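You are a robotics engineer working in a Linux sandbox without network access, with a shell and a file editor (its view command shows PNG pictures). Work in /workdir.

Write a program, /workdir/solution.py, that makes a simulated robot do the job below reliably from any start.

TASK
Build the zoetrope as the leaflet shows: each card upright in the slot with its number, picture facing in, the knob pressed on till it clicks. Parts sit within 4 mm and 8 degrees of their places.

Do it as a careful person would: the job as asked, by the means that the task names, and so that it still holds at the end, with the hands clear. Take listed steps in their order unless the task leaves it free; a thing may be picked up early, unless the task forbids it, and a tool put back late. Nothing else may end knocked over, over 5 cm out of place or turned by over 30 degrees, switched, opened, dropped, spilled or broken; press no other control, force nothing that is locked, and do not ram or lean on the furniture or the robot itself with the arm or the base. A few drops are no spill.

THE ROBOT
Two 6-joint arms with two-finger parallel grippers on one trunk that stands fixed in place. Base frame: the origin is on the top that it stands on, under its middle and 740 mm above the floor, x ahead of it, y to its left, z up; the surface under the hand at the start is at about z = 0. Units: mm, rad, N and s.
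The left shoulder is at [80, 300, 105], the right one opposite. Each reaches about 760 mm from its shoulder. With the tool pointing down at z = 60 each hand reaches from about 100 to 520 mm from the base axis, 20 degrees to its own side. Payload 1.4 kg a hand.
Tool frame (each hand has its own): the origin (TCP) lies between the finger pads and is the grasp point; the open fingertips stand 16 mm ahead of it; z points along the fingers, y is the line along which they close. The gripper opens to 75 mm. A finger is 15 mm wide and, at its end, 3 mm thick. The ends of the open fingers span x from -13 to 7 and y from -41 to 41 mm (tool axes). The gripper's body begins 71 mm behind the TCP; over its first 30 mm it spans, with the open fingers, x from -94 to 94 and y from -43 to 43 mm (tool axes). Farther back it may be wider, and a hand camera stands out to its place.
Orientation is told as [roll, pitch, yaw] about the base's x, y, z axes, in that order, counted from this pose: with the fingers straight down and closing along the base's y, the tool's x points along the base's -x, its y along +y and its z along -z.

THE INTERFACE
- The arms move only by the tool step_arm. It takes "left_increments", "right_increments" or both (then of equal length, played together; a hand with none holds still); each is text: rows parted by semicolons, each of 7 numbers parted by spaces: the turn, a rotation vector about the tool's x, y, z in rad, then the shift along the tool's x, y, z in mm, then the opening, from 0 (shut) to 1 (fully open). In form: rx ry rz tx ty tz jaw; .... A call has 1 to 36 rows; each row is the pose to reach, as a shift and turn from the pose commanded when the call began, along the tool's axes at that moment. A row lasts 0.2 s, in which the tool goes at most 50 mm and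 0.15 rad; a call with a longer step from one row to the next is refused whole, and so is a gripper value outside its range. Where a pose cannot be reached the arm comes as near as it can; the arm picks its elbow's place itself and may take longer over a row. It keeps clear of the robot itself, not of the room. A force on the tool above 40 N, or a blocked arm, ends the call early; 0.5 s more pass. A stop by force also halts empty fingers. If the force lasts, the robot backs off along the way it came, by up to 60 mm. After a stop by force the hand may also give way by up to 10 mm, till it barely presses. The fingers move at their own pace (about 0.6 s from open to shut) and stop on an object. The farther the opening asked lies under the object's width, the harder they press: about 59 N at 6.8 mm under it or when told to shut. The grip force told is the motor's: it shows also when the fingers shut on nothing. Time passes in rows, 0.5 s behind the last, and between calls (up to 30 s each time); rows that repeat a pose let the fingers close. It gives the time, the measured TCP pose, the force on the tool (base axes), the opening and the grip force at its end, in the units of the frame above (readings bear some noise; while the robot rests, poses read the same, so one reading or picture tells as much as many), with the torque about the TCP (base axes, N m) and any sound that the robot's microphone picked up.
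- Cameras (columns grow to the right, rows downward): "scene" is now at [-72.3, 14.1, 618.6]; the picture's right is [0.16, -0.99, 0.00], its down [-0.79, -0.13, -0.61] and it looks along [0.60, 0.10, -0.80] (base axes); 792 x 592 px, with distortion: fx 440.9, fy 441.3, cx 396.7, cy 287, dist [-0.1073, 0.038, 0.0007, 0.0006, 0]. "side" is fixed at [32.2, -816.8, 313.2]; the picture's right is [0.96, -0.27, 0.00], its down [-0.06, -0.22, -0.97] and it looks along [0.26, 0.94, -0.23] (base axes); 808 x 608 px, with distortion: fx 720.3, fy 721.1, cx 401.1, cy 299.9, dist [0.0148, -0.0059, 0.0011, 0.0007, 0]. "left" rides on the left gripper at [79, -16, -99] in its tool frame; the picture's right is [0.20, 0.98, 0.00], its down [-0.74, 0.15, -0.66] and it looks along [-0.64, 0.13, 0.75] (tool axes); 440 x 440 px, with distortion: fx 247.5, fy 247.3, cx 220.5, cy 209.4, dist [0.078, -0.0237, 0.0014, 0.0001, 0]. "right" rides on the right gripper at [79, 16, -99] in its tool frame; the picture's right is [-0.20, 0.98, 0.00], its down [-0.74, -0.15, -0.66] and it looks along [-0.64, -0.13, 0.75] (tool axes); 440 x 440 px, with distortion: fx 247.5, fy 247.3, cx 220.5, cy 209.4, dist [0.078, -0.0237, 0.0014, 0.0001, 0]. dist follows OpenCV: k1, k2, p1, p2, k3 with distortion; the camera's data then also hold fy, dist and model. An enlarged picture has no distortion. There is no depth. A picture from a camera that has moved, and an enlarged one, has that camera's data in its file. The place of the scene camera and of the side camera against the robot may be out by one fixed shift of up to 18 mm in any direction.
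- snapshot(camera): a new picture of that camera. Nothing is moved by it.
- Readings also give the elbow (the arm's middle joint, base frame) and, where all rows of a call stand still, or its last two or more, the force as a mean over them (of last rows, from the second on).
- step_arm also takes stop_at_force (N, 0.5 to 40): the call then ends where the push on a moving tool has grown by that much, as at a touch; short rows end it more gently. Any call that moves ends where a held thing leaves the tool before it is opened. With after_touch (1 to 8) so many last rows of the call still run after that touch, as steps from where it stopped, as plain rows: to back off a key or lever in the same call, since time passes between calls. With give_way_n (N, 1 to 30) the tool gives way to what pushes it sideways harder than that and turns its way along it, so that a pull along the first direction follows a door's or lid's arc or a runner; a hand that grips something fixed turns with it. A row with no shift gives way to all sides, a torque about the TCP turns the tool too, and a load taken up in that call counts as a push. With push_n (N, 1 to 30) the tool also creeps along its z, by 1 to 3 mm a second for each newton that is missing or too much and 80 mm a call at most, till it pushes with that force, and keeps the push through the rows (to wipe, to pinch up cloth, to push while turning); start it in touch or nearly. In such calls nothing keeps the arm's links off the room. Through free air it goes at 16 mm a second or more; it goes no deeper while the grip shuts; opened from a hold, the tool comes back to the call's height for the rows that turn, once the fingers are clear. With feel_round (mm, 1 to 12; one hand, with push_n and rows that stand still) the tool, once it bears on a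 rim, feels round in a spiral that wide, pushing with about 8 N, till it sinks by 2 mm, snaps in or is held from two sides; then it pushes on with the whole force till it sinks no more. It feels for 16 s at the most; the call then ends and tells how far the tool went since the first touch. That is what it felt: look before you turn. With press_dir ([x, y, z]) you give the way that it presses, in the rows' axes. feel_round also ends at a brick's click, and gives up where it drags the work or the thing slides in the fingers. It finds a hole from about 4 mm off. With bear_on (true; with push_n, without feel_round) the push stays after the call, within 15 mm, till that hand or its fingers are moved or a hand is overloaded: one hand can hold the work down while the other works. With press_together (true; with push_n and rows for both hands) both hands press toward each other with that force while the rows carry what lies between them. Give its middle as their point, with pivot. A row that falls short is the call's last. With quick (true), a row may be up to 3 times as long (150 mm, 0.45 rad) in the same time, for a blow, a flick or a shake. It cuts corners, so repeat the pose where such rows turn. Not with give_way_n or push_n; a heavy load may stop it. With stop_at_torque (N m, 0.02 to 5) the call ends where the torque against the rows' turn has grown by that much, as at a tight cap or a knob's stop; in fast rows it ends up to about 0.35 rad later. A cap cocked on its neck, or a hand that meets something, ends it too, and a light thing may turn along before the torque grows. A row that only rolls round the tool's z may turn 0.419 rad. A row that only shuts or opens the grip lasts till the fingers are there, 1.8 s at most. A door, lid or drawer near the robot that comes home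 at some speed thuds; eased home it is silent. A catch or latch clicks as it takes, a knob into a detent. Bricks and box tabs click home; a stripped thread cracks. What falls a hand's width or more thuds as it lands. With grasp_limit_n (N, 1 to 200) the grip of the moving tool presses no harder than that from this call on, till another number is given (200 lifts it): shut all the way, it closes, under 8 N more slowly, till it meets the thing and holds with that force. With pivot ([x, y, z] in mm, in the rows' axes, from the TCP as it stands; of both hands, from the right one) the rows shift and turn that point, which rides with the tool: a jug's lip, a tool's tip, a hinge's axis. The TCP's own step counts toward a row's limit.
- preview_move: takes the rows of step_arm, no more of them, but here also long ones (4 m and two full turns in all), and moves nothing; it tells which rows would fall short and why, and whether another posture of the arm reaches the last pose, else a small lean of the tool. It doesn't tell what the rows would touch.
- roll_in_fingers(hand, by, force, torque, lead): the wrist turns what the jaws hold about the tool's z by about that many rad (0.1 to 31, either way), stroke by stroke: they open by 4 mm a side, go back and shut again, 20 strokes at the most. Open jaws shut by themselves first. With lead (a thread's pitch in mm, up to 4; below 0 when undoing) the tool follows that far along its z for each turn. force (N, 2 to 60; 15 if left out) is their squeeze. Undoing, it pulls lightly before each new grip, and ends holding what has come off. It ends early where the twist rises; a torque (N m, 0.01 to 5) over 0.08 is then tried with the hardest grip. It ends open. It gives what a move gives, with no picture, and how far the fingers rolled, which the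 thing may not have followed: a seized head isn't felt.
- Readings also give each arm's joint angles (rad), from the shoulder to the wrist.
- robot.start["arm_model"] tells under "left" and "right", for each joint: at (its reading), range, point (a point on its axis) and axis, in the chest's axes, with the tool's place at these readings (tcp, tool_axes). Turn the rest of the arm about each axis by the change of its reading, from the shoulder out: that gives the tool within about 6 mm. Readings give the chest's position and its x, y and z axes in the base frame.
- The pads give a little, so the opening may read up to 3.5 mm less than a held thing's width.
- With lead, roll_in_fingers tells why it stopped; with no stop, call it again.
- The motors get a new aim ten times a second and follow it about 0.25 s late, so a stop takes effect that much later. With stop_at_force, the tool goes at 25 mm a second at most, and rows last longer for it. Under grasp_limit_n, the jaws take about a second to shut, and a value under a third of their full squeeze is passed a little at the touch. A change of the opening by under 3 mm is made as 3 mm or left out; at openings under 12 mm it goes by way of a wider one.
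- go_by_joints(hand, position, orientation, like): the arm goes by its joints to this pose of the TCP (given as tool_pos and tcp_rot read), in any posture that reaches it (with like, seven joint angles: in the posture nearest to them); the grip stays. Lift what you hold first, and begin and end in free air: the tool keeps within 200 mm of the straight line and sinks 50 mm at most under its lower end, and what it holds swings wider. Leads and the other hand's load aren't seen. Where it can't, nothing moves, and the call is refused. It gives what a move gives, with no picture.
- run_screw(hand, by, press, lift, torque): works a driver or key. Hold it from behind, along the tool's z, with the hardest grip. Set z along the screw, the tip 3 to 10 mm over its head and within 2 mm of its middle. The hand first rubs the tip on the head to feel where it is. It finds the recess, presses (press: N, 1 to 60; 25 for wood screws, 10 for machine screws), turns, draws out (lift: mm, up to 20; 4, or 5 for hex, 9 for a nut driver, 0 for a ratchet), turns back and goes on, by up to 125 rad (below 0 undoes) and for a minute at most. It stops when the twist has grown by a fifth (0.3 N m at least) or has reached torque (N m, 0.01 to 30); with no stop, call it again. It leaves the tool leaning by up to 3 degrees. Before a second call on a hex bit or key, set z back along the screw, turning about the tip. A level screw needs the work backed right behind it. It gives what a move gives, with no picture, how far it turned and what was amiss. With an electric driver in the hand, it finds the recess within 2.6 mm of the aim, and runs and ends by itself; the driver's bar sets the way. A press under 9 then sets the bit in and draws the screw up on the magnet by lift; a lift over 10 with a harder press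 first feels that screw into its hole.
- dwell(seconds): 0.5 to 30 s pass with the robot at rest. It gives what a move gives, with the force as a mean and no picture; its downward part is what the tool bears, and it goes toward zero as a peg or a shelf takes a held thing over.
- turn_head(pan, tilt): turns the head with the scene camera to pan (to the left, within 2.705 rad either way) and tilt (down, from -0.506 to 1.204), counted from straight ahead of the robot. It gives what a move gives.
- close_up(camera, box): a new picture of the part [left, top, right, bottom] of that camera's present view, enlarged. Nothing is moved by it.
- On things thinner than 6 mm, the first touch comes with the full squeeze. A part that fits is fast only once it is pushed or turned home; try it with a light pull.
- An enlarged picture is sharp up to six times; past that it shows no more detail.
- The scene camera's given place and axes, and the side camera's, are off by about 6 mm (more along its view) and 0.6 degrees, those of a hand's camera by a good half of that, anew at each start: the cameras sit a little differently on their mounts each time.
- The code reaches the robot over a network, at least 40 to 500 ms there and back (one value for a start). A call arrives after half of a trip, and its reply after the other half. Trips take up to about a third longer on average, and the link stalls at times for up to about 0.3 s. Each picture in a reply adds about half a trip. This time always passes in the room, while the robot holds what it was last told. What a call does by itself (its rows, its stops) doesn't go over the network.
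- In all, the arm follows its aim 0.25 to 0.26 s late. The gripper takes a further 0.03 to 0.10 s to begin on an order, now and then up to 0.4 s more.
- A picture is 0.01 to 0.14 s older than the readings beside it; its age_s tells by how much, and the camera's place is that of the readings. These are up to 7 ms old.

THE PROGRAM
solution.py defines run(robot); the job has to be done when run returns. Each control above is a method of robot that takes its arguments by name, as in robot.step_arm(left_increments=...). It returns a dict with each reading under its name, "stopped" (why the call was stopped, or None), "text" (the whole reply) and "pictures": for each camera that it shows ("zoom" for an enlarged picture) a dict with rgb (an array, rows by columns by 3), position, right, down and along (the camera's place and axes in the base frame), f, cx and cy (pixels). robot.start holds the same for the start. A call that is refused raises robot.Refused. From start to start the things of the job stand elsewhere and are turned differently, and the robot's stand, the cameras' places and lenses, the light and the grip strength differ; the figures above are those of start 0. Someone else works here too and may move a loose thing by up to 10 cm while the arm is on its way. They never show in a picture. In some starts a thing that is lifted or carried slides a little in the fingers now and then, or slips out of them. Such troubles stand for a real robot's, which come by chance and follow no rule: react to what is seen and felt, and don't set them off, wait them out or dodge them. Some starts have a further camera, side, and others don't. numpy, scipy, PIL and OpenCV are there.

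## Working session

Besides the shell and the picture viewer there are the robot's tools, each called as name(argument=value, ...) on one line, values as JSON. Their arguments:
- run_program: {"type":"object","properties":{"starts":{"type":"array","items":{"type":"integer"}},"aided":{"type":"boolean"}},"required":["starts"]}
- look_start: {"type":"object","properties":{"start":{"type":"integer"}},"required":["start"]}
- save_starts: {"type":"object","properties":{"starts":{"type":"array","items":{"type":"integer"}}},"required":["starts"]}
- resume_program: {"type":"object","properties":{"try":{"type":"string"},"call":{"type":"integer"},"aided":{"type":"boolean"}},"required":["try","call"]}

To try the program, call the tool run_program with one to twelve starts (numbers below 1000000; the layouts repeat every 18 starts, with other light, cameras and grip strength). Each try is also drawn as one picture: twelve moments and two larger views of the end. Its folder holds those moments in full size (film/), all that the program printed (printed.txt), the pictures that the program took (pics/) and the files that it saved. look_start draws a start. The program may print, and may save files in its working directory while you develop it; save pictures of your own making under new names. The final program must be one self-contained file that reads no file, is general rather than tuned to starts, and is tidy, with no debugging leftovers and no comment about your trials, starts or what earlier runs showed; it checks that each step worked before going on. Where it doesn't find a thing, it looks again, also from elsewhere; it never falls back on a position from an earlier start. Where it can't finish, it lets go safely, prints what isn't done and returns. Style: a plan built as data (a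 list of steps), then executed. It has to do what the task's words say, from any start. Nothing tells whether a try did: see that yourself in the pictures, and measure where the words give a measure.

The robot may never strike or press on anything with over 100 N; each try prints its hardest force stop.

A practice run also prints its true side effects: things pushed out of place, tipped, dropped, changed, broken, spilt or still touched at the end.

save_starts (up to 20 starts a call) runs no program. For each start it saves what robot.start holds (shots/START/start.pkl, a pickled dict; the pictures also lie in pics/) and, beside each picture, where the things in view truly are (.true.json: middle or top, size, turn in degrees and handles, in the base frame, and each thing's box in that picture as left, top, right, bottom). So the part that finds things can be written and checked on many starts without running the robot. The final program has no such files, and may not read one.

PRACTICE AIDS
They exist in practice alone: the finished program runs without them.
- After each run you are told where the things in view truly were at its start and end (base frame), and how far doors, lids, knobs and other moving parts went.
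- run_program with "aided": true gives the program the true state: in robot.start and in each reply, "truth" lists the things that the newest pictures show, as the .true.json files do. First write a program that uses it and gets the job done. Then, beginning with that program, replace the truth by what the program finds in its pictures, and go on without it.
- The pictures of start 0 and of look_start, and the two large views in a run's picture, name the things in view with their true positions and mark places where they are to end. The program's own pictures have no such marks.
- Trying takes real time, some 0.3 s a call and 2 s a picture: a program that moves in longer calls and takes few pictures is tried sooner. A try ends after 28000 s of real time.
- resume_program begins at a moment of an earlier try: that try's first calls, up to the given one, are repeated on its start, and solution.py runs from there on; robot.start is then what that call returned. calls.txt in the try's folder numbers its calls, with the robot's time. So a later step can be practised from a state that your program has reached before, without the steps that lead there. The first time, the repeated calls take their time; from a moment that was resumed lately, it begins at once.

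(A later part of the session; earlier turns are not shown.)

View /workdir/v/a.jpg

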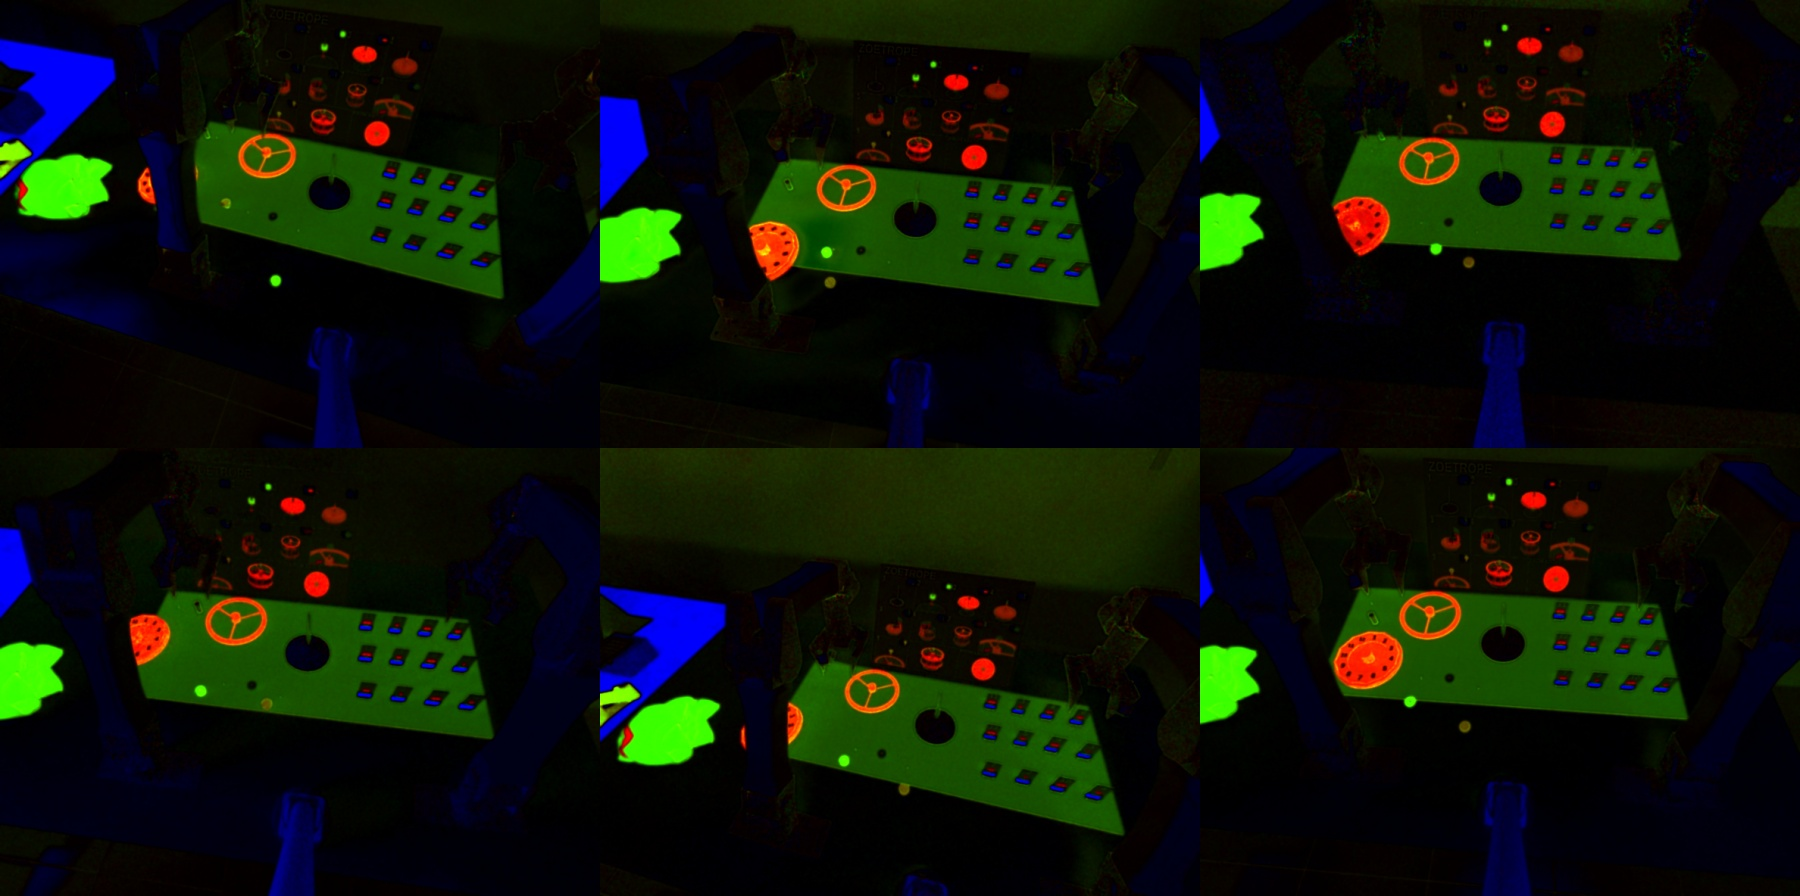

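```bash
cd /workdir && ls && ls src runs && cat src/a_kin.py src/b_view.py src/c_fit.py
```

```text
mont.py
pics
runs
shots
solution.py
src
start0
t1.py
t10.py
t11.py
t2.py
t3.py
t4.py
t5.py
t6.py
t7.py
t8.py
t9.py
v
x1.py
x2.py
x3.py
xlib.py
runs:
002_start0
003_start0
004_start0
004_start3
005_start1

src:
a_kin.py
b_view.py
c_fit.py
import math
from dataclasses import dataclass
import numpy as np
import cv2
from scipy.spatial import ConvexHull
from scipy.spatial.transform import Rotation

EX, EY, EZ = np.eye(3)
DOWN = np.diag([-1.0, 1.0, -1.0])


# ---------------------------------------------------------------- geometry

def rot(v):
    return cv2.Rodrigues(np.asarray(v, float))[0]


def rotvec(R):
    return Rotation.from_matrix(R).as_rotvec()


def frame(R=None, p=(0, 0, 0)):
    T = np.eye(4)
    if R is not None:
        T[:3, :3] = R
    T[:3, 3] = p
    return T


def inv(T):
    return frame(T[:3, :3].T, -T[:3, :3].T @ T[:3, 3])


def apply(T, X):
    return np.asarray(X, float) @ T[:3, :3].T + T[:3, 3]


def norm(v):
    return float(np.linalg.norm(v))


def unit(v):
    return np.asarray(v, float) / max(norm(v), 1e-12)


def wrap(a, period=2 * math.pi):
    return (a + period / 2) % period - period / 2


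def tool_axes(heading, lean):
    """Fingers down, closing across the heading, then leaned to point along it."""
    return rot(EZ * heading) @ rot(-EY * lean) @ DOWN


# ---------------------------------------------------------------- arm kinematics

FOOT = {"left": np.array([60.0, 300.0, 105.0]), "right": np.array([60.0, -300.0, 105.0])}
SHOULDER, UPPER, FORE, FORE_BEND, WRIST = 20.0, 264.0, math.hypot(245, 60), math.atan2(60, 245), 74.0
WRIST_TO_TCP = np.array([44.0, 0.0, 166.25])
Q_LOW = np.array([-2.58, -1.535, 0.035, -1.535, -1.535, -2.059])
Q_HIGH = np.array([2.58, 2.059, 3.054, 1.535, 1.535, 2.059])


def joints_of(side, reading):
    s = 1 if side == "left" else -1
    q = reading[side + "_joint angles"]
    return np.array([-s * q[0], q[1], q[3], q[4], s * (q[5] - math.pi / 2), s * q[6]])


def links(side, q):
    """Shoulder, elbow, the two wrist points, and the tool's frame."""
    turn = rot(EZ * q[0])
    fore = q[1] + q[2] - FORE_BEND
    shoulder = FOOT[side] + turn[:, 0] * SHOULDER
    elbow = shoulder + turn @ [UPPER * math.sin(q[1]), 0, UPPER * math.cos(q[1])]
    wrist = elbow + turn @ [FORE * math.sin(fore), 0, FORE * math.cos(fore)]
    pitched = turn @ rot(EY * (q[1] + q[2] + q[3] - math.pi))
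    cross = wrist - pitched[:, 2] * WRIST
    R = pitched @ rot(EX * q[4]) @ rot(EZ * q[5]) @ DOWN
    return shoulder, elbow, wrist, cross, frame(R, cross + R @ WRIST_TO_TCP)


def forward(side, q):
    return links(side, q)[4]


def inverse(side, T):
    """Joint angles for a tool frame (limits not checked), or None beyond the arm's length."""
    R = T[:3, :3]
    w = T[:3, 3] - R @ WRIST_TO_TCP - FOOT[side]
    turn = math.atan2(w[1], w[0])
    M = rot(-EZ * turn) @ R @ DOWN
    pitch, swing, roll = math.atan2(M[0, 2], M[2, 2]), -math.asin(max(-1, min(1, M[1, 2]))), math.atan2(M[1, 0], M[1, 1])
    r = math.hypot(w[0], w[1]) - SHOULDER + WRIST * math.sin(pitch)
    z = w[2] + WRIST * math.cos(pitch)
    c = (r * r + z * z - UPPER ** 2 - FORE ** 2) / (2 * UPPER * FORE)
    if abs(c) >= 1:
        return None
    bend = math.acos(c)
    q1 = math.atan2(r, z) - math.atan2(FORE * math.sin(bend), UPPER + FORE * c)
    q2 = bend + FORE_BEND
    return np.array([turn, q1, q2, wrap(pitch + math.pi - q1 - q2), swing, roll])


def pose_of(side, reading):
    R = Rotation.from_euler("xyz", reading[side + "_tcp_rot"]).as_matrix() @ DOWN
    return frame(R, reading[side + "_tool_pos"])


# ---------------------------------------------------------------- pictures

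# An edge's cue is the mix of red, green and blue that is higher inside the edge than outside it.
NONE, ANY, DARK, RED, GOLD, WHITE = range(6)
CUES = {DARK: (-0.4, -0.4, -0.2), RED: (0.8, -1.2, 0.0), GOLD: (0.6, 0.0, -1.1), WHITE: (-0.5, 0.0, 1.3)}


class View:
    """A picture as a pinhole camera would take it."""

    def __init__(self, picture, camera, hands=None):
        self.camera, self.hands = camera, hands
        self.f = np.array([picture["f"], picture.get("fy", picture["f"])], float)
        self.c = np.array([picture["cx"], picture["cy"]], float)
        self.rgb = np.ascontiguousarray(picture["rgb"], np.uint8)
        if picture.get("dist") is not None:
            self.rgb = cv2.undistort(self.rgb, lens_of(picture)[0], lens_of(picture)[1])
        self.size = np.array(self.rgb.shape[1::-1])
        self.blurs = {}
        grain = self.blurred(0.8)[::3, ::3] - self.blurred(1.6)[::3, ::3]
        self.grain = 1.5 * float(np.median(np.abs(grain)))

    def blurred(self, sigma):
        if sigma not in self.blurs:
            self.blurs[sigma] = cv2.GaussianBlur(self.rgb.astype(np.float32), (0, 0), sigma)
        return self.blurs[sigma]

    def pixels(self, Y):
        return Y[..., :2] / np.maximum(Y[..., 2:], 1.0) * self.f + self.c

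    def rays(self, uv):
        xy = (np.asarray(uv, float) - self.c) / self.f
        return np.concatenate([xy, np.ones(xy.shape[:-1] + (1,))], -1)

    def shows(self, uv, border=3):
        return ((uv >= border) & (uv <= self.size - 1 - border)).all(-1)


def lens_of(picture):
    K = np.array([[picture["f"], 0, picture["cx"]], [0, picture.get("fy", picture["f"]), picture["cy"]], [0, 0, 1.0]])
    return K, np.array(picture["dist"], float) if picture.get("dist") is not None else np.zeros(5)


def camera_frame(picture):
    axes = np.array([picture["right"], picture["down"], picture["along"]], float).T
    return frame(Rotation.from_matrix(axes).as_matrix(), picture["position"])


def sample(image, uv):
    uv = np.asarray(uv, np.float32)
    grid = uv.reshape(-1, uv.shape[-2], 2)
    out = cv2.remap(image, grid, None, cv2.INTER_LINEAR, borderMode=cv2.BORDER_REPLICATE)
    return out.reshape(uv.shape[:-1] + image.shape[2:])


def dots(a, b):
    return (a * b).sum(-1)


# ---------------------------------------------------------------- shapes

class Solid:
    """A convex lump, for what hides what and for clearances."""

    def __init__(self, corners):
        self.corners = np.asarray(corners, float)
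        self.planes = np.unique(ConvexHull(self.corners).equations.round(5), axis=0)
        self.middle = (self.corners.min(0) + self.corners.max(0)) / 2
        self.radius = np.linalg.norm(self.corners - self.middle, axis=1).max()

    def distance(self, X):
        return (X @ self.planes[:, :3].T + self.planes[:, 3]).max(-1)

    def hides(self, X, eye, grow):
        way = eye - X
        t = np.clip(dots(self.middle - X, way) / dots(way, way), 0, 1)
        near = np.linalg.norm(X + t[:, None] * way - self.middle, axis=1) < self.radius + max(grow, 0)
        if near.any():
            out = X[near] @ self.planes[:, :3].T + self.planes[:, 3] - grow
            rate = way[near] @ self.planes[:, :3].T + 1e-9
            t = -out / rate
            near[near] = np.where(rate < 0, t, 0).max(1).clip(0) < np.where(rate > 0, t, 1).min(1).clip(None, 1)
        return near


def block(xs, ys, zs):
    return np.array([(x, y, z) for x in xs for y in ys for z in zs], float)


def circle(r, z, n=16, phase=0.0):
    a = phase + np.arange(n) * 2 * math.pi / n
    return np.stack([r * np.cos(a), r * np.sin(a), np.full(n, float(z))], 1)


class Shape:
    """Points on a part's edges. Each has two faces, and cues for when the first, the second or both show."""

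    def __init__(self, pitch):
        self.pitch, self.rows, self.flanks, self.solids = pitch, np.zeros((0, 15)), [], []

    def add(self, *columns):
        n = len(columns[0])
        self.rows = np.vstack([self.rows, np.hstack([np.broadcast_to(c, (n, 3)) for c in columns])])

    def spread(self, length):
        n = max(1, round(length / self.pitch))
        return ((np.arange(n) + 0.5) / n)[:, None]

    def line(self, a, b, face1, face2, cues, R=np.eye(3)):
        a, b = R @ a, R @ b
        self.add(a + (b - a) * self.spread(norm(b - a)), unit(b - a), R @ unit(face1), R @ unit(face2), cues)

    def rim(self, r, z, face1, face2, cues):
        """A circular edge; its faces are given as (outward, upward)."""
        out = circle(1, 0, max(12, round(2 * math.pi * r / self.pitch)))
        faces = [out * unit(f)[0] + EZ * unit(f)[1] for f in (face1, face2)]
        self.add(out * r + EZ * z, np.cross(EZ, out), *faces, cues)

    def turned(self, profile, cue, creases=(), skip=()):
        """A convex body of revolution from (radius, height) pairs, bottom to top."""
        faces = [(0, -1)] + [(b[1] - a[1], a[0] - b[0]) for a, b in zip(profile, profile[1:])] + [(0, 1)]
        for k, (r, z) in enumerate(profile):
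            if k not in skip:
                self.rim(r, z, faces[k], faces[k + 1], (cue, cue, ANY if k in creases else NONE))
        self.flanks += [(*a, *b, cue) for a, b in zip(profile, profile[1:]) if math.dist(a, b) > 2]
        self.solids.append(Solid(np.vstack([circle(r, z) for r, z in profile])))

    def outline(self, eye):
        """Points, tangents, outward directions and cues of the edges that face an eye."""
        P, D, A, B, C = np.split(self.rows, 5, axis=1)
        sight = (eye - P) / np.linalg.norm(eye - P, axis=1, keepdims=True)
        a, b = dots(A, sight) > 0, dots(B, sight) > 0
        parts = [(P, D, np.where((a & b)[:, None], B - A, A + B), np.select([a & b, a, b], [C[:, 2], C[:, 0], C[:, 1]]))]
        for r0, z0, r1, z1, cue in self.flanks:
            c = (r0 + (r1 - r0) * (eye[2] - z0) / (z1 - z0)) / max(math.hypot(*eye[:2]), 1e-6)
            for s in (-1, 1) if abs(c) < 1 else ():
                out = circle(1, 0, 1, math.atan2(eye[1], eye[0]) + s * math.acos(c))[0]
                way = out * (r1 - r0) + EZ * (z1 - z0)
                X = out * r0 + EZ * z0 + way * self.spread(norm(way))
                parts.append((X, X * 0 + unit(way), X * 0 + out * (z1 - z0) + EZ * (r0 - r1), np.full(len(X), cue)))
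        P, D, O, C = (np.concatenate(column) for column in zip(*parts))
        keep = C != NONE
        for solid in self.solids:
            keep &= ~solid.hides(P, eye, -0.3)
        return P[keep], D[keep], O[keep], C[keep].astype(int)


# ---------------------------------------------------------------- matching edges

def image_edges(view, M, P, D, O):
    """Edge points of a part at M in the camera's frame: their places there, pixels and outward normals."""
    Y = apply(M, P)
    uv = view.pixels(Y)
    along = view.pixels(Y + 0.1 * D @ M[:3, :3].T) - uv
    n = along[:, ::-1] * (1, -1) / (np.linalg.norm(along, axis=1, keepdims=True) + 1e-9)
    return Y, uv, n * np.where(dots(n, view.pixels(Y + 0.1 * O @ M[:3, :3].T) - uv) < 0, -1, 1)[:, None]


def cue_steps(fall, cues):
    """How strongly colour differences (inside less outside) show each edge's cue."""
    out = np.linalg.norm(fall, axis=-1) * 0.6
    for cue in set(cues.tolist()) - {ANY}:
        out[cues == cue] = fall[cues == cue] @ np.array(CUES[cue], np.float32)
    return out


def find_edges(view, uv, n, cues, doubt):
    """Offset along each normal to the likeliest edge within a few `doubt` pixels, and its clearness (0..1)."""
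    reach = int(2.5 * doubt + 3)
    s = np.arange(-reach - 1, reach + 2, dtype=float)
    line = uv[:, None] + n[:, None] * s[:, None]
    side = (n[:, ::-1] * (1.5, -1.5))[:, None]
    left, mid, right = (sample(view.blurred(0.8), line + k * side) for k in (-1, 0, 1))
    colour = (left + mid + right) / 3
    fall = colour[:, :-2] - colour[:, 2:]
    step = cue_steps(fall, cues)
    square = dots(fall, fall)
    aslant = dots(left - right, left - right)[:, 1:-1]
    floor = 2.0 + 4.0 * view.grain + 0.02 * colour[:, 1:-1].mean(-1)
    clear = step.clip(0) ** 2 / (step ** 2 + floor ** 2) * square / (square + aslant + 1e-6)
    peak = np.zeros(step.shape, bool)
    peak[:, 1:-1] = (step[:, 1:-1] >= step[:, :-2]) & (step[:, 1:-1] > step[:, 2:])
    worth = peak * clear * step.clip(0) ** 0.3 * np.exp(-0.5 * (s[1:-1] / (1.5 * doubt + 0.5)) ** 2)
    i, k = np.arange(len(uv)), worth.argmax(1).clip(1, step.shape[1] - 2)
    a, b, c = step[i, k - 1], step[i, k], step[i, k + 1]
    return s[k + 1] + np.clip(0.5 * (a - c) / np.minimum(a - 2 * b + c, -1e-6), -0.5, 0.5), clear[i, k] * peak[i, k]


def likely_shifts(view, uv, n, cues, spread, slack, count):
    """Picture shifts, within the 2 x 2 covariance `spread`, that lay an outline on edges to about `slack` pixels."""
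    every = max(1, len(uv) // 160)
    uv, n, cues = uv[::every], n[::every], cues[::every]
    reach = np.minimum(3.5 * np.sqrt(np.diag(spread)), view.size * 0.7)
    cell = max(1.0, slack, reach.max() / 45)
    small = cv2.resize(view.blurred(0.8), None, fx=1 / cell, fy=1 / cell, interpolation=cv2.INTER_AREA)
    small = cv2.GaussianBlur(small, (0, 0), 0.7)
    gx, gy = cv2.Sobel(small, -1, 1, 0) / -4, cv2.Sobel(small, -1, 0, 1) / -4
    rx, ry = np.ceil(reach / cell).astype(int) + 1
    total = np.zeros((2 * ry + 1, 2 * rx + 1), np.float32)
    at = np.round((uv + 0.5) / cell - 0.5).astype(int)
    for cue in set(cues.tolist()):
        mix = np.array(CUES.get(cue, (0.3, 0.3, 0.4)), np.float32)
        g = np.stack([gx @ mix, gy @ mix], -1)
        g /= np.sqrt(dots(g, g) + (5 + 3 * view.grain) ** 2)[..., None]
        g = np.pad(g, ((2 * ry, 2 * ry), (2 * rx, 2 * rx), (0, 0)))
        for (x, y), normal in zip(at[cues == cue] + (rx, ry), n[cues == cue].astype(np.float32)):
            patch = g[max(y, 0):y + 2 * ry + 1, max(x, 0):x + 2 * rx + 1]
            if min(x, y) >= 0 and patch.shape[:2] == total.shape:
                agree = patch @ normal
                total += (np.abs(agree) if cue == ANY else agree.clip(0)) ** 3
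    shifts = np.stack(np.meshgrid(np.arange(-rx, rx + 1), np.arange(-ry, ry + 1)), -1) * cell
    total *= np.exp(-0.02 * dots(shifts @ np.linalg.inv(spread + np.eye(2)), shifts))
    peaks = (total == cv2.dilate(total, np.ones((5, 5)))) & (total >= 0.7 * total.max())
    return shifts[peaks][np.argsort(-total[peaks])[:count]], cell


def twisted(step):
    return frame(rot(step[:3]), step[3:])


def adjoint(T):
    """Carries a small motion (turn, shift) from a frame's own axes to its parent's."""
    R, A = T[:3, :3], np.zeros((6, 6))
    A[:3, :3] = A[3:, 3:] = R
    A[3:, :3] = np.cross(T[:3, 3], R.T).T
    return A


def pixel_rates(view, M, P):
    """How the pixels of a part's points move with a small motion of the part in its own frame."""
    Y = apply(M, P)
    g = np.zeros((len(P), 2, 3))
    g[:, 0, 0], g[:, 1, 1] = view.f[0] / Y[:, 2], view.f[1] / Y[:, 2]
    g[:, :, 2] = -view.f * Y[:, :2] / Y[:, 2:] ** 2
    g = g @ M[:3, :3]
    return np.concatenate([np.cross(P[:, None], g), g], -1)


@dataclass
class Match:
    """What one picture tells of a part's pose M in the camera's frame, as a correction to the expected pose."""
    M: np.ndarray
    step: np.ndarray
    information: np.ndarray
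    pull: np.ndarray
    score: float
    count: int
    surprise: float

    @property
    def merit(self):
        return self.score - 0.003 * self.surprise


def settle_outline(view, M, cov, outline, step, doubt):
    """Draws an outline onto the picture's edges from a first guess."""
    prior = np.linalg.inv(cov + 1e-10 * np.eye(6))
    doubts = [max(1.0, doubt * 0.62 ** k) for k in range(int(math.log(max(doubt, 1)) / 0.478) + 4)]
    for k, doubt in enumerate(doubts):
        now = M @ twisted(step)
        if k in (0, len(doubts) - 3):
            edges = outline(now)
        Y, uv, n = image_edges(view, now, *edges[:3])
        seen = view.shows(uv) & (Y[:, 2] > 30)
        if seen.sum() < 8:
            return None
        offset, clear = find_edges(view, uv[seen], n[seen], edges[3][seen], doubt)
        J = np.einsum("ni,nij->nj", n[seen], pixel_rates(view, now, edges[0][seen]))
        noise = np.hypot(0.4, 0.12 * view.f[0] / Y[seen, 2])
        wanted = offset + J @ step
        for _ in range(4):
            miss = wanted - J @ step
            weight = clear / (1 + (miss / (0.8 * doubt + noise)) ** 2) ** 2
            weight = weight / noise ** 2 * min(1, 40 / seen.sum()) / doubt
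            information, pull = J.T @ (J * weight[:, None]), J.T @ (weight * wanted)
            step = np.linalg.solve(information + prior, pull)
    score = float(np.mean(clear * (np.abs(wanted - J @ step) < 0.5 + 1.5 * noise)))
    return Match(M @ twisted(step), step, information, pull, score, int(seen.sum()), float(step @ prior @ step))


def match_outline(view, M, cov, outline, tries=3):
    """Finds a part expected at M, give or take `cov`; `outline` gives its visible edges for a pose."""
    P, D, O, cues = outline(M)
    if len(P) < 8:
        return None
    Y, uv, n = image_edges(view, M, P, D, O)
    near = view.shows(uv, -40) & (Y[:, 2] > 30)
    if near.sum() < 8:
        return None
    rates = pixel_rates(view, M, P[near])
    mean = rates.mean(0)
    spread = mean @ cov @ mean.T
    gain = cov @ mean.T @ np.linalg.inv(spread + 0.25 * np.eye(2))
    J = np.einsum("ni,nij->nj", n[near], rates)
    slack = math.sqrt(max(np.mean(dots(J @ (cov - gain @ mean @ cov), J)), 0))
    shifts, cell = likely_shifts(view, uv[near], n[near], cues[near], spread, min(slack, 0.04 * np.ptp(uv[near], axis=0).max()), tries)
    found = [settle_outline(view, M, cov, outline, gain @ shift, max(1.5, cell, slack)) for shift in shifts]
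    return max(filter(None, found), key=lambda m: m.merit, default=None)
```

```bash
cd /workdir && cat xlib.py t3.py t6.py t9.py mont.py
```

```text
import pickle,time
np.set_printoptions(precision=1,suppress=True,linewidth=200)
LOG=open('log.txt','a')
def log(*a): print(*a,file=LOG,flush=True)
class XArm:
    def __init__(s,robot,side):
        s.robot,s.side=robot,side; s.r=robot.start; s.jaw=1.0
        P=pose_of(side,s.r); s.C=P
        p=robot.start['pictures'].get(side) or robot.snapshot(camera=side)['pictures'][side]
        s.p=p
        s.mount=inv(P)@frame(np.array([p['right'],p['down'],p['along']]).T,p['position'])
    def go(s,T):
        s.r=s.robot.go_by_joints(hand=s.side,position=list(T[:3,3]),orientation=list(Rotation.from_matrix(T[:3,:3]@DOWN).as_euler('xyz'))); s.C=T.copy()
    def move(s,T,joint=False,mm=35,jaw=None,hold=2,**kw):
        if jaw is not None: s.jaw=jaw
        D=inv(s.C)@T
        n=max(1,int(np.ceil(max(norm(D[:3,3])/mm,norm(rotvec(D[:3,:3]))/0.11))))
        if joint:
            a,b=inverse(s.side,s.C),inverse(s.side,T); n=int(n*1.3)+1
            P=[forward(s.side,a+(b-a)*k/n) for k in range(1,n+1)]
        else: P=[s.C@frame(rot(rotvec(D[:3,:3])*k/n),D[:3,3]*k/n) for k in range(1,n+1)]
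        return s.play(P+[T]*hold,**kw)
    def play(s,P,**kw):
        for i in range(0,len(P),36):
            rows=";".join(" ".join("%.5f"%v for v in [*rotvec((inv(s.C)@G)[:3,:3]),*(inv(s.C)@G)[:3,3],s.jaw]) for G in P[i:i+36])
            s.r=s.robot.step_arm(**{s.side+'_increments':rows},**kw); s.C=P[i:i+36][-1].copy()
            if s.r['stopped']: log('STOP',s.r['stopped'])
        return s.r
    def viewpose(s,X,az,el,d,off=25):
        R=tool_axes(np.radians(az),np.radians(90-el-off))
        az,el=np.radians([az,el])
        c=np.array(X)-d*np.array([np.cos(az)*np.cos(el),np.sin(az)*np.cos(el),-np.sin(el)])
        return frame(R,c-R@s.mount[:3,3])
    def ok(s,T,m=0.03):
        q=inverse(s.side,T); return q is not None and (q>Q_LOW+m).all() and (q<Q_HIGH-m).all()
def xproj(p,X):
    Y=(np.atleast_2d(X)-p['position'])@np.array([p['right'],p['down'],p['along']]).T
    K=np.array([[p['f'],0,p['cx']],[0,p.get('fy',p['f']),p['cy']],[0,0,1]])
    return cv2.projectPoints(Y.astype(float),np.zeros(3),np.zeros(3),K,np.array(p.get('dist',np.zeros(5)),float))[0][:,0]
REC=[]
def rec(cam,p,r,tag=''):
    REC.append(dict(cam=cam,p=p,r={k:v for k,v in r.items() if k not in('pictures','text')},tag=tag)); return p
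def xzoom(robot,cam,p,X,zoom):
    u=xproj(p,X)[0]; H,W=p['rgb'].shape[:2]; w,h=W/zoom/2,H/zoom/2
    u=np.clip(u,[w,h],[W-w,H-h])
    return robot.close_up(camera=cam,box=[int(u[0]-w),int(u[1]-h),int(u[0]+w),int(u[1]+h)])['pictures']['zoom']
for f in 'a_kin b_view c_fit'.split(): exec(open(f'src/{f}.py').read())
import pickle,time,sys
from mont import mont
np.set_printoptions(precision=1,suppress=True,linewidth=200)
def draw(v,M,ed,scale=2):
    im=cv2.resize(v.rgb[...,::-1],None,fx=scale,fy=scale,interpolation=cv2.INTER_CUBIC)
    Y,uv,n=image_edges(v,M,*ed[:3])
    for p in uv[v.shows(uv)]: cv2.circle(im,tuple(np.round(((p+.5)*scale-.5)*8).astype(int)),8,(0,255,0),-1,cv2.LINE_AA,3)
    return im
rack=Shape(5)
O0=np.array([355,-213,40.])
for x in (260,355,450):
  for y in (-105,-177,-249,-321):
    o=np.array([x,y,10])-O0
    for sx,c in ((-1,(WHITE,DARK,WHITE)),(1,(DARK,DARK,NONE))):
        rack.line(o+(1.5*sx,-16,62),o+(1.5*sx,16,62),EX*sx,EZ,c)
        for sy in(-1,1): rack.line(o+(1.5*sx,16*sy,24),o+(1.5*sx,16*sy,62),EX*sx,EY*sy,c)
    rack.solids.append(Solid(o+block((-1.5,1.5),(-16,16),(0,62))))
def finger(s,w): return Solid(np.vstack([block((-8,8),(s*w/2,s*(w/2+3)),(16,)),block((-60,12),(s*w/2,s*(w/2+36)),(-71,))]))
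if __name__=='__main__':
  for run in ('004_start0','004_start3'):
    R=pickle.load(open(f'runs/{run}/rec.pkl','rb'))
    ims=[];out=[]
    for i,r in enumerate(R):
        if r['tag'] not in('cal','scene'): continue
        v=View(r['p'],r['cam']); C=camera_frame(r['p']); 
        T=pose_of(r['cam'],r['r']) if r['tag']=='cal' else C
        B=frame(None,O0); M=inv(C)@B
        A=adjoint(inv(B)@T); cov=A@np.diag(np.array([.04]*3+[5 if r['tag']=='cal' else 15]*3)**2)@A.T
        def ol(M):
            e=rack.outline(inv(M)[:3,3]); k=np.ones(len(e[0]),bool)
            if r['tag']=='cal':
              for s in(-1,1): k&=~finger(s,75).hides(apply(inv(T)@C@M,e[0]),(inv(T)@C)[:3,3],3)
            return [x[k] for x in e]
        t=time.time(); m=match_outline(v,M,cov,ol)
        Ct=B@inv(m.M)
        out.append(dict(cam=r['cam'],T=T,C=C,Ct=Ct,m=vars(m),B=B,r=r['r']))
        if i%8==0: ims.append(draw(v,m.M,ol(m.M)))
        E=inv(T)@Ct@inv(C)@T
        if i%2==0: print(i,r['cam'],'%.2f %d %.1f %.2fs'%(m.score,m.count,m.surprise,time.time()-t),np.degrees(rotvec(E[:3,:3])),E[:3,3],'world',np.degrees(T[:3,:3]@rotvec(E[:3,:3])),T[:3,:3]@E[:3,3],inverse(r['cam'],T) if r['tag']=='cal' else '')
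    pickle.dump(out,open(f'v/cal_{run}.pkl','wb'))
  cv2.imwrite('v/a.jpg',mont(ims[:6],3,600))
from t5 import *
def bored(s,r,z): s.rim(r,z,(0,1),(-1,0),(ANY,NONE,ANY))
def stand(r=55,h=5,r2=54,h2=6,rb=11.5,hb=13.5,rb2=11,hb2=20,rs=3,hs=136.5,rt=1.2,ht=140):
    s=Shape(3); s.turned([(r,0),(r,h),(r2,h2),(rb,hb)],DARK,skip=(3,)); s.turned([(rb,hb),(rb2,hb2)],ANY,creases=(1,)); s.turned([(rs,hb2),(rs,hs),(rt,ht)],ANY,skip=(0,)); return s
def bush(cue):
    def f(r,h,c=.8,b=3.4):
        s=Shape(1); s.turned([(r-c,0),(r,c),(r,h-c),(r-c,h)],cue,creases=(3,)); bored(s,b,h); return s
    return f
def knob(r0=7,h0=12,r1=10.5,r2=12.5,h2=21,r3=9,h3=26):
    s=Shape(1); s.turned([(r0,0),(r0,h0)],RED,skip=(1,)); s.turned([(r1,h0),(r2,h2),(r3,h3)],RED); return s
def ring(R=78,H=10,ri=64,rh=13,z0=2,b=3.4,w=2.7,zs=7,c=1):
    s=Shape(2); s.turned([(R,0),(R,H)],RED,creases=(1,)); s.solids=[]
    s.rim(ri,H,(0,1),(-1,0),(RED,NONE,NONE))
    s.turned([(rh,z0),(rh,24-c),(rh-c,24)],RED,creases=(2,)); bored(s,b,24)
    for k in range(3):
        for sg in(-1,1): s.line([16,sg*w,zs],[56,sg*w,zs],EZ,EY*sg,(RED,NONE,NONE),rot(EZ*math.radians(30+120*k)))
    return s
t15=math.tan(math.pi/12)
def disc(R=77.5,hp=4,ao=73.5,H=14,ai=45,m0=65,m1=71.3,t0=66.3,t1=69.7,ht=11.5,rh=14,b=3.4,c=1):
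    s=Shape(2); s.turned([(R,0),(R,hp)],RED); s.turned([(rh,hp),(rh,34-c),(rh-c,34)],ANY,creases=(2,)); bored(s,b,34)
    for k in range(12):
        Q=rot(EZ*k*math.pi/6)
        s.line([ao,-ao*t15,H],[ao,ao*t15,H],EZ,EX,(RED,NONE,RED),Q)
        s.line([ai,-ai*t15,H],[ai,ai*t15,H],EZ,-EX,(RED,NONE,RED),Q)
        s.line([m0,-14,H],[m0,14,H],EZ,[1,0,.6],(RED,NONE,RED),Q)
        s.line([m1,-14,H],[m1,14,H],EZ,[-1,0,.6],(RED,NONE,RED),Q)
        s.line([t0,-14,ht],[t0,14,ht],[1,0,.6],EX,(RED,NONE,RED),Q)
        s.line([t1,-14,ht],[t1,14,ht],[-1,0,.6],-EX,(RED,NONE,RED),Q)
    return s
def survey(make,B,views,fixed=(),known=True,**given):
    import inspect
    d={k:float(p.default) for k,p in inspect.signature(make).parameters.items() if p.default is not p.empty}; d.update(given)
    d={k:x+0.001*np.random.rand() for k,x in d.items()}; names=[k for k in d if k not in fixed]; n=len(names)
    V=[View(R[i]['p'],'') for i in views]; Ms=[None]*len(V)
    for it in range(7):
        S=make(**d); Ss=[make(**{**d,k:d[k]+1e-5}) for k in names]
        H=np.eye(n+2)*0.5; g=np.zeros(n+2); sc=[]
        if known: H[n:,n:]*=1e6
        for j,(i,v) in enumerate(zip(views,V)):
            M=inv(true_cam(i))@B
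            cov=np.diag(np.array([.02]*3+[6]*3 if R[i]['cam']=='left' else [.004]*3+[.4]*3)**2)
            m=match_outline(v,M,cov,lambda M:S.outline(inv(M)[:3,3]),6) if it==0 else settle_outline(v,M,cov,lambda M:S.outline(inv(M)[:3,3]),np.r_[rotvec((inv(M)@Ms[j])[:3,:3]),(inv(M)@Ms[j])[:3,3]],2)
            Ms[j]=m.M; sc.append(m.score); eye=inv(m.M)[:3,3]; e=S.outline(eye)
            Y,uv,nn=image_edges(v,m.M,*e[:3]); k=v.shows(uv); db=max(1,(.6*v.f[0]/Y[:,2].mean())*.7**it)
            off,cl=find_edges(v,uv[k],nn[k],e[3][k],db)
            J=np.einsum("ni,nij->nj",nn[k],pixel_rates(v,m.M,e[0][k]))
            Jd=np.stack([dots(J[:,3:],(s.outline(eye)[0]-e[0])[k]/1e-5) for s in Ss]+[J[:,3],J[:,4]],1)
            w=cl/(1+(off/(1.5*db))**2)**2*.5
            Pi=np.linalg.inv(cov); A=np.linalg.inv(J.T@(J*w[:,None])+Pi); Cx=Jd.T@(J*w[:,None])
            H+=Jd.T@(Jd*w[:,None])-Cx@A@Cx.T; g+=Jd.T@(w*off)-Cx@A@(J.T@(w*off)-Pi@m.step)
        x=np.linalg.solve(H,g)
        for k,dx in zip(names,x): d[k]+=dx
        B=B@frame(None,[*x[n:],0])
    print({k:round(float(x),2) for k,x in d.items()},B[:3,3],np.array(sc)*100)
    return [draw(v,M,S.outline(inv(M)[:3,3])) for v,M in zip(V,Ms)],Ms
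if __name__=='__main__':
    a=survey(stand,frame(None,[360,30,10]),[65,67,98,99,97],known=False)[0]
    b=survey(bush(GOLD),frame(None,[144,96,0]),[77,100],r=12,h=12)[0]
    c=survey(bush(DARK),frame(None,[509,364,10]),[56,58,106,107],r=9,h=33)[0]
    d=survey(bush(WHITE),frame(None,[248,140,18]),[73,75,100,101],r=10,h=8,known=False)[0]
    e=survey(knob,frame(None,[255,86,10]),[69,71,100,101],known=False)[0]
    f=survey(ring,frame(rot(-EZ*np.pi/2),[435,220,10]),[60,61,63,96,97])[0]
    g,Ms=survey(disc,frame(rot(EZ*np.radians(148)),[237,359,10]),[50,52,54,94],fixed=('R',))
    pickle.dump(Ms,open('v/discM.pkl','wb'))
    cv2.imwrite('v/a.jpg',mont([a[0],d[0],e[0],f[2],g[2],g[1]],3,520))
from t3 import *
def fingers(w,xf=6.3,zt=16,xb=-5.5,xb2=-40,t0=2.8,t1=7.5,z1=-9,t2=20,y0=0,y1=0,dz=0):
    s=Shape(1)
    for sg in(-1,1):
        P=lambda x,y,z:np.array([x,sg*(w/2+y),z])
        o=EY*sg; c=(DARK,DARK,NONE)
        s.line(P(xf-1,y0,zt),P(xb+1,y0,zt),-o,EZ,c)
        s.line(P(xb,y0,zt),P(xb2,y1,-20),-o,[-1,0,1],c)
        s.line(P(xf,t0,15),P(xf,t1,z1),EX,[0,sg,.2],c)
        s.line(P(xf,t1,z1),P(xf,t2,-35),EX,[0,sg,.5],c)
        s.line(P(xf,y0,15),P(xf,y1,-20),EX,-o,c)
        s.pitch=.4; s.line(P(xf,.5,zt+dz),P(xf,2.1,zt+dz),EX,EZ,c); s.pitch=1
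    return s
groups=[]
for run in('004_start0','005_start1'):
    R=pickle.load(open(f'runs/{run}/rec.pkl','rb'))
    for side in('left','right'):
        S=[r for r in R if r['cam']==side and r['tag'] in('tip','jawz') and r['r'][side+'_width']>3]
        groups.append([inv(camera_frame(S[0]['p']))@pose_of(side,S[0]['r']),[(View(r['p'],''),r['r'][side+'_width']) for r in S],None])
Ms={'left':[],'right':[]}
for i in range(18):
    d=pickle.load(open(f'shots/{i}/start.pkl','rb'))
    for side in('left','right'):
        p=d['pictures'][side]; groups.append([inv(camera_frame(p))@pose_of(side,d),[(View(p,''),d[side+'_width'])],None]); Ms[side].append(inv(groups[-1][0]))
for s in Ms: print(np.mean(Ms[s],0).round(4).tolist(),np.std(Ms[s],0).max())
import inspect
d={k:float(p.default)+.001*np.random.rand() for k,p in inspect.signature(fingers).parameters.items() if p.default is not p.empty}; names=list(d); n=len(d)
for it in range(8):
    H=np.eye(n)*.1; g=np.zeros(n); steps=[]
    for G in groups:
        M,views,step=G; A=adjoint(inv(M)); cov=A@np.diag(np.array([.006]*3+[3,3,5])**2)@A.T; Pi=np.linalg.inv(cov)
        if step is None:
            v,w=views[0]; S=fingers(w,**d); step=match_outline(v,M,cov,lambda M:S.outline(inv(M)[:3,3])).step
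        rows=[]
        for v,w in views:
            Mn=M@twisted(step); eye=inv(Mn)[:3,3]; e=fingers(w,**d).outline(eye)
            Y,uv,nn=image_edges(v,Mn,*e[:3]); k=v.shows(uv); db=max(1,(1.5*v.f[0]/130)*.6**it)
            off,cl=find_edges(v,uv[k],nn[k],e[3][k],db)
            J=np.einsum("ni,nij->nj",nn[k],pixel_rates(v,Mn,e[0][k]))
            Jd=np.stack([dots(J[:,3:],(fingers(w,**{**d,q:d[q]+1e-5}).outline(eye)[0]-e[0])[k]/1e-5) for q in names],1)
            rows.append((J,Jd,off,cl/(1+(off/(1.5*db))**2)**2*.5/db))
        J,Jd,off,w=[np.concatenate(c) for c in zip(*rows)]
        Ai=np.linalg.inv(J.T@(J*w[:,None])+Pi); Cx=Jd.T@(J*w[:,None]); b=J.T@(w*off)-Pi@step
        H+=Jd.T@(Jd*w[:,None])-Cx@Ai@Cx.T; g+=Jd.T@(w*off)-Cx@Ai@b
        steps.append((step+Ai@b,Ai@Cx.T,np.median(abs(off))))
    x=np.linalg.solve(H,g)
    for G,(s,K,_) in zip(groups,steps): G[2]=s-K@x
    for k,dx in zip(names,x): d[k]+=dx
print({k:round(float(x),2) for k,x in d.items()},np.sqrt(np.diag(np.linalg.inv(H))),np.array([s[2] for s in steps[:8]]))
E=np.array([adjoint(G[0])@G[2] for G in groups])*[1e3,1e3,1e3,1,1,1]; print(E[:4],E.mean(0),E.std(0))
import sys,cv2,numpy as np
def mont(ims,cols=2,w=792,labels=None):
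    out=[]
    h=max(int(i.shape[0]*w/i.shape[1]) for i in ims)
    for k,i in enumerate(ims):
        j=cv2.resize(i,(w,int(i.shape[0]*w/i.shape[1])),interpolation=cv2.INTER_AREA if w<i.shape[1] else cv2.INTER_CUBIC)
        if j.ndim==2: j=cv2.cvtColor(j,cv2.COLOR_GRAY2BGR)
        c=np.zeros((h,w,3),np.uint8); c[:j.shape[0]]=j
        if labels: cv2.putText(c,str(labels[k]),(3,14),0,0.5,(0,255,0),1)
        out.append(c)
    while len(out)%cols: out.append(np.zeros_like(out[0]))
    return np.vstack([np.hstack(out[i:i+cols]) for i in range(0,len(out),cols)])
if __name__=='__main__':
    o,cols,w=sys.argv[1],int(sys.argv[2]),int(sys.argv[3])
    fs=sys.argv[4:]
    cv2.imwrite(o,mont([cv2.imread(f) for f in fs],cols,w,[f.split('/')[-1][:-4] for f in fs]),[cv2.IMWRITE_JPEG_QUALITY,92])
```

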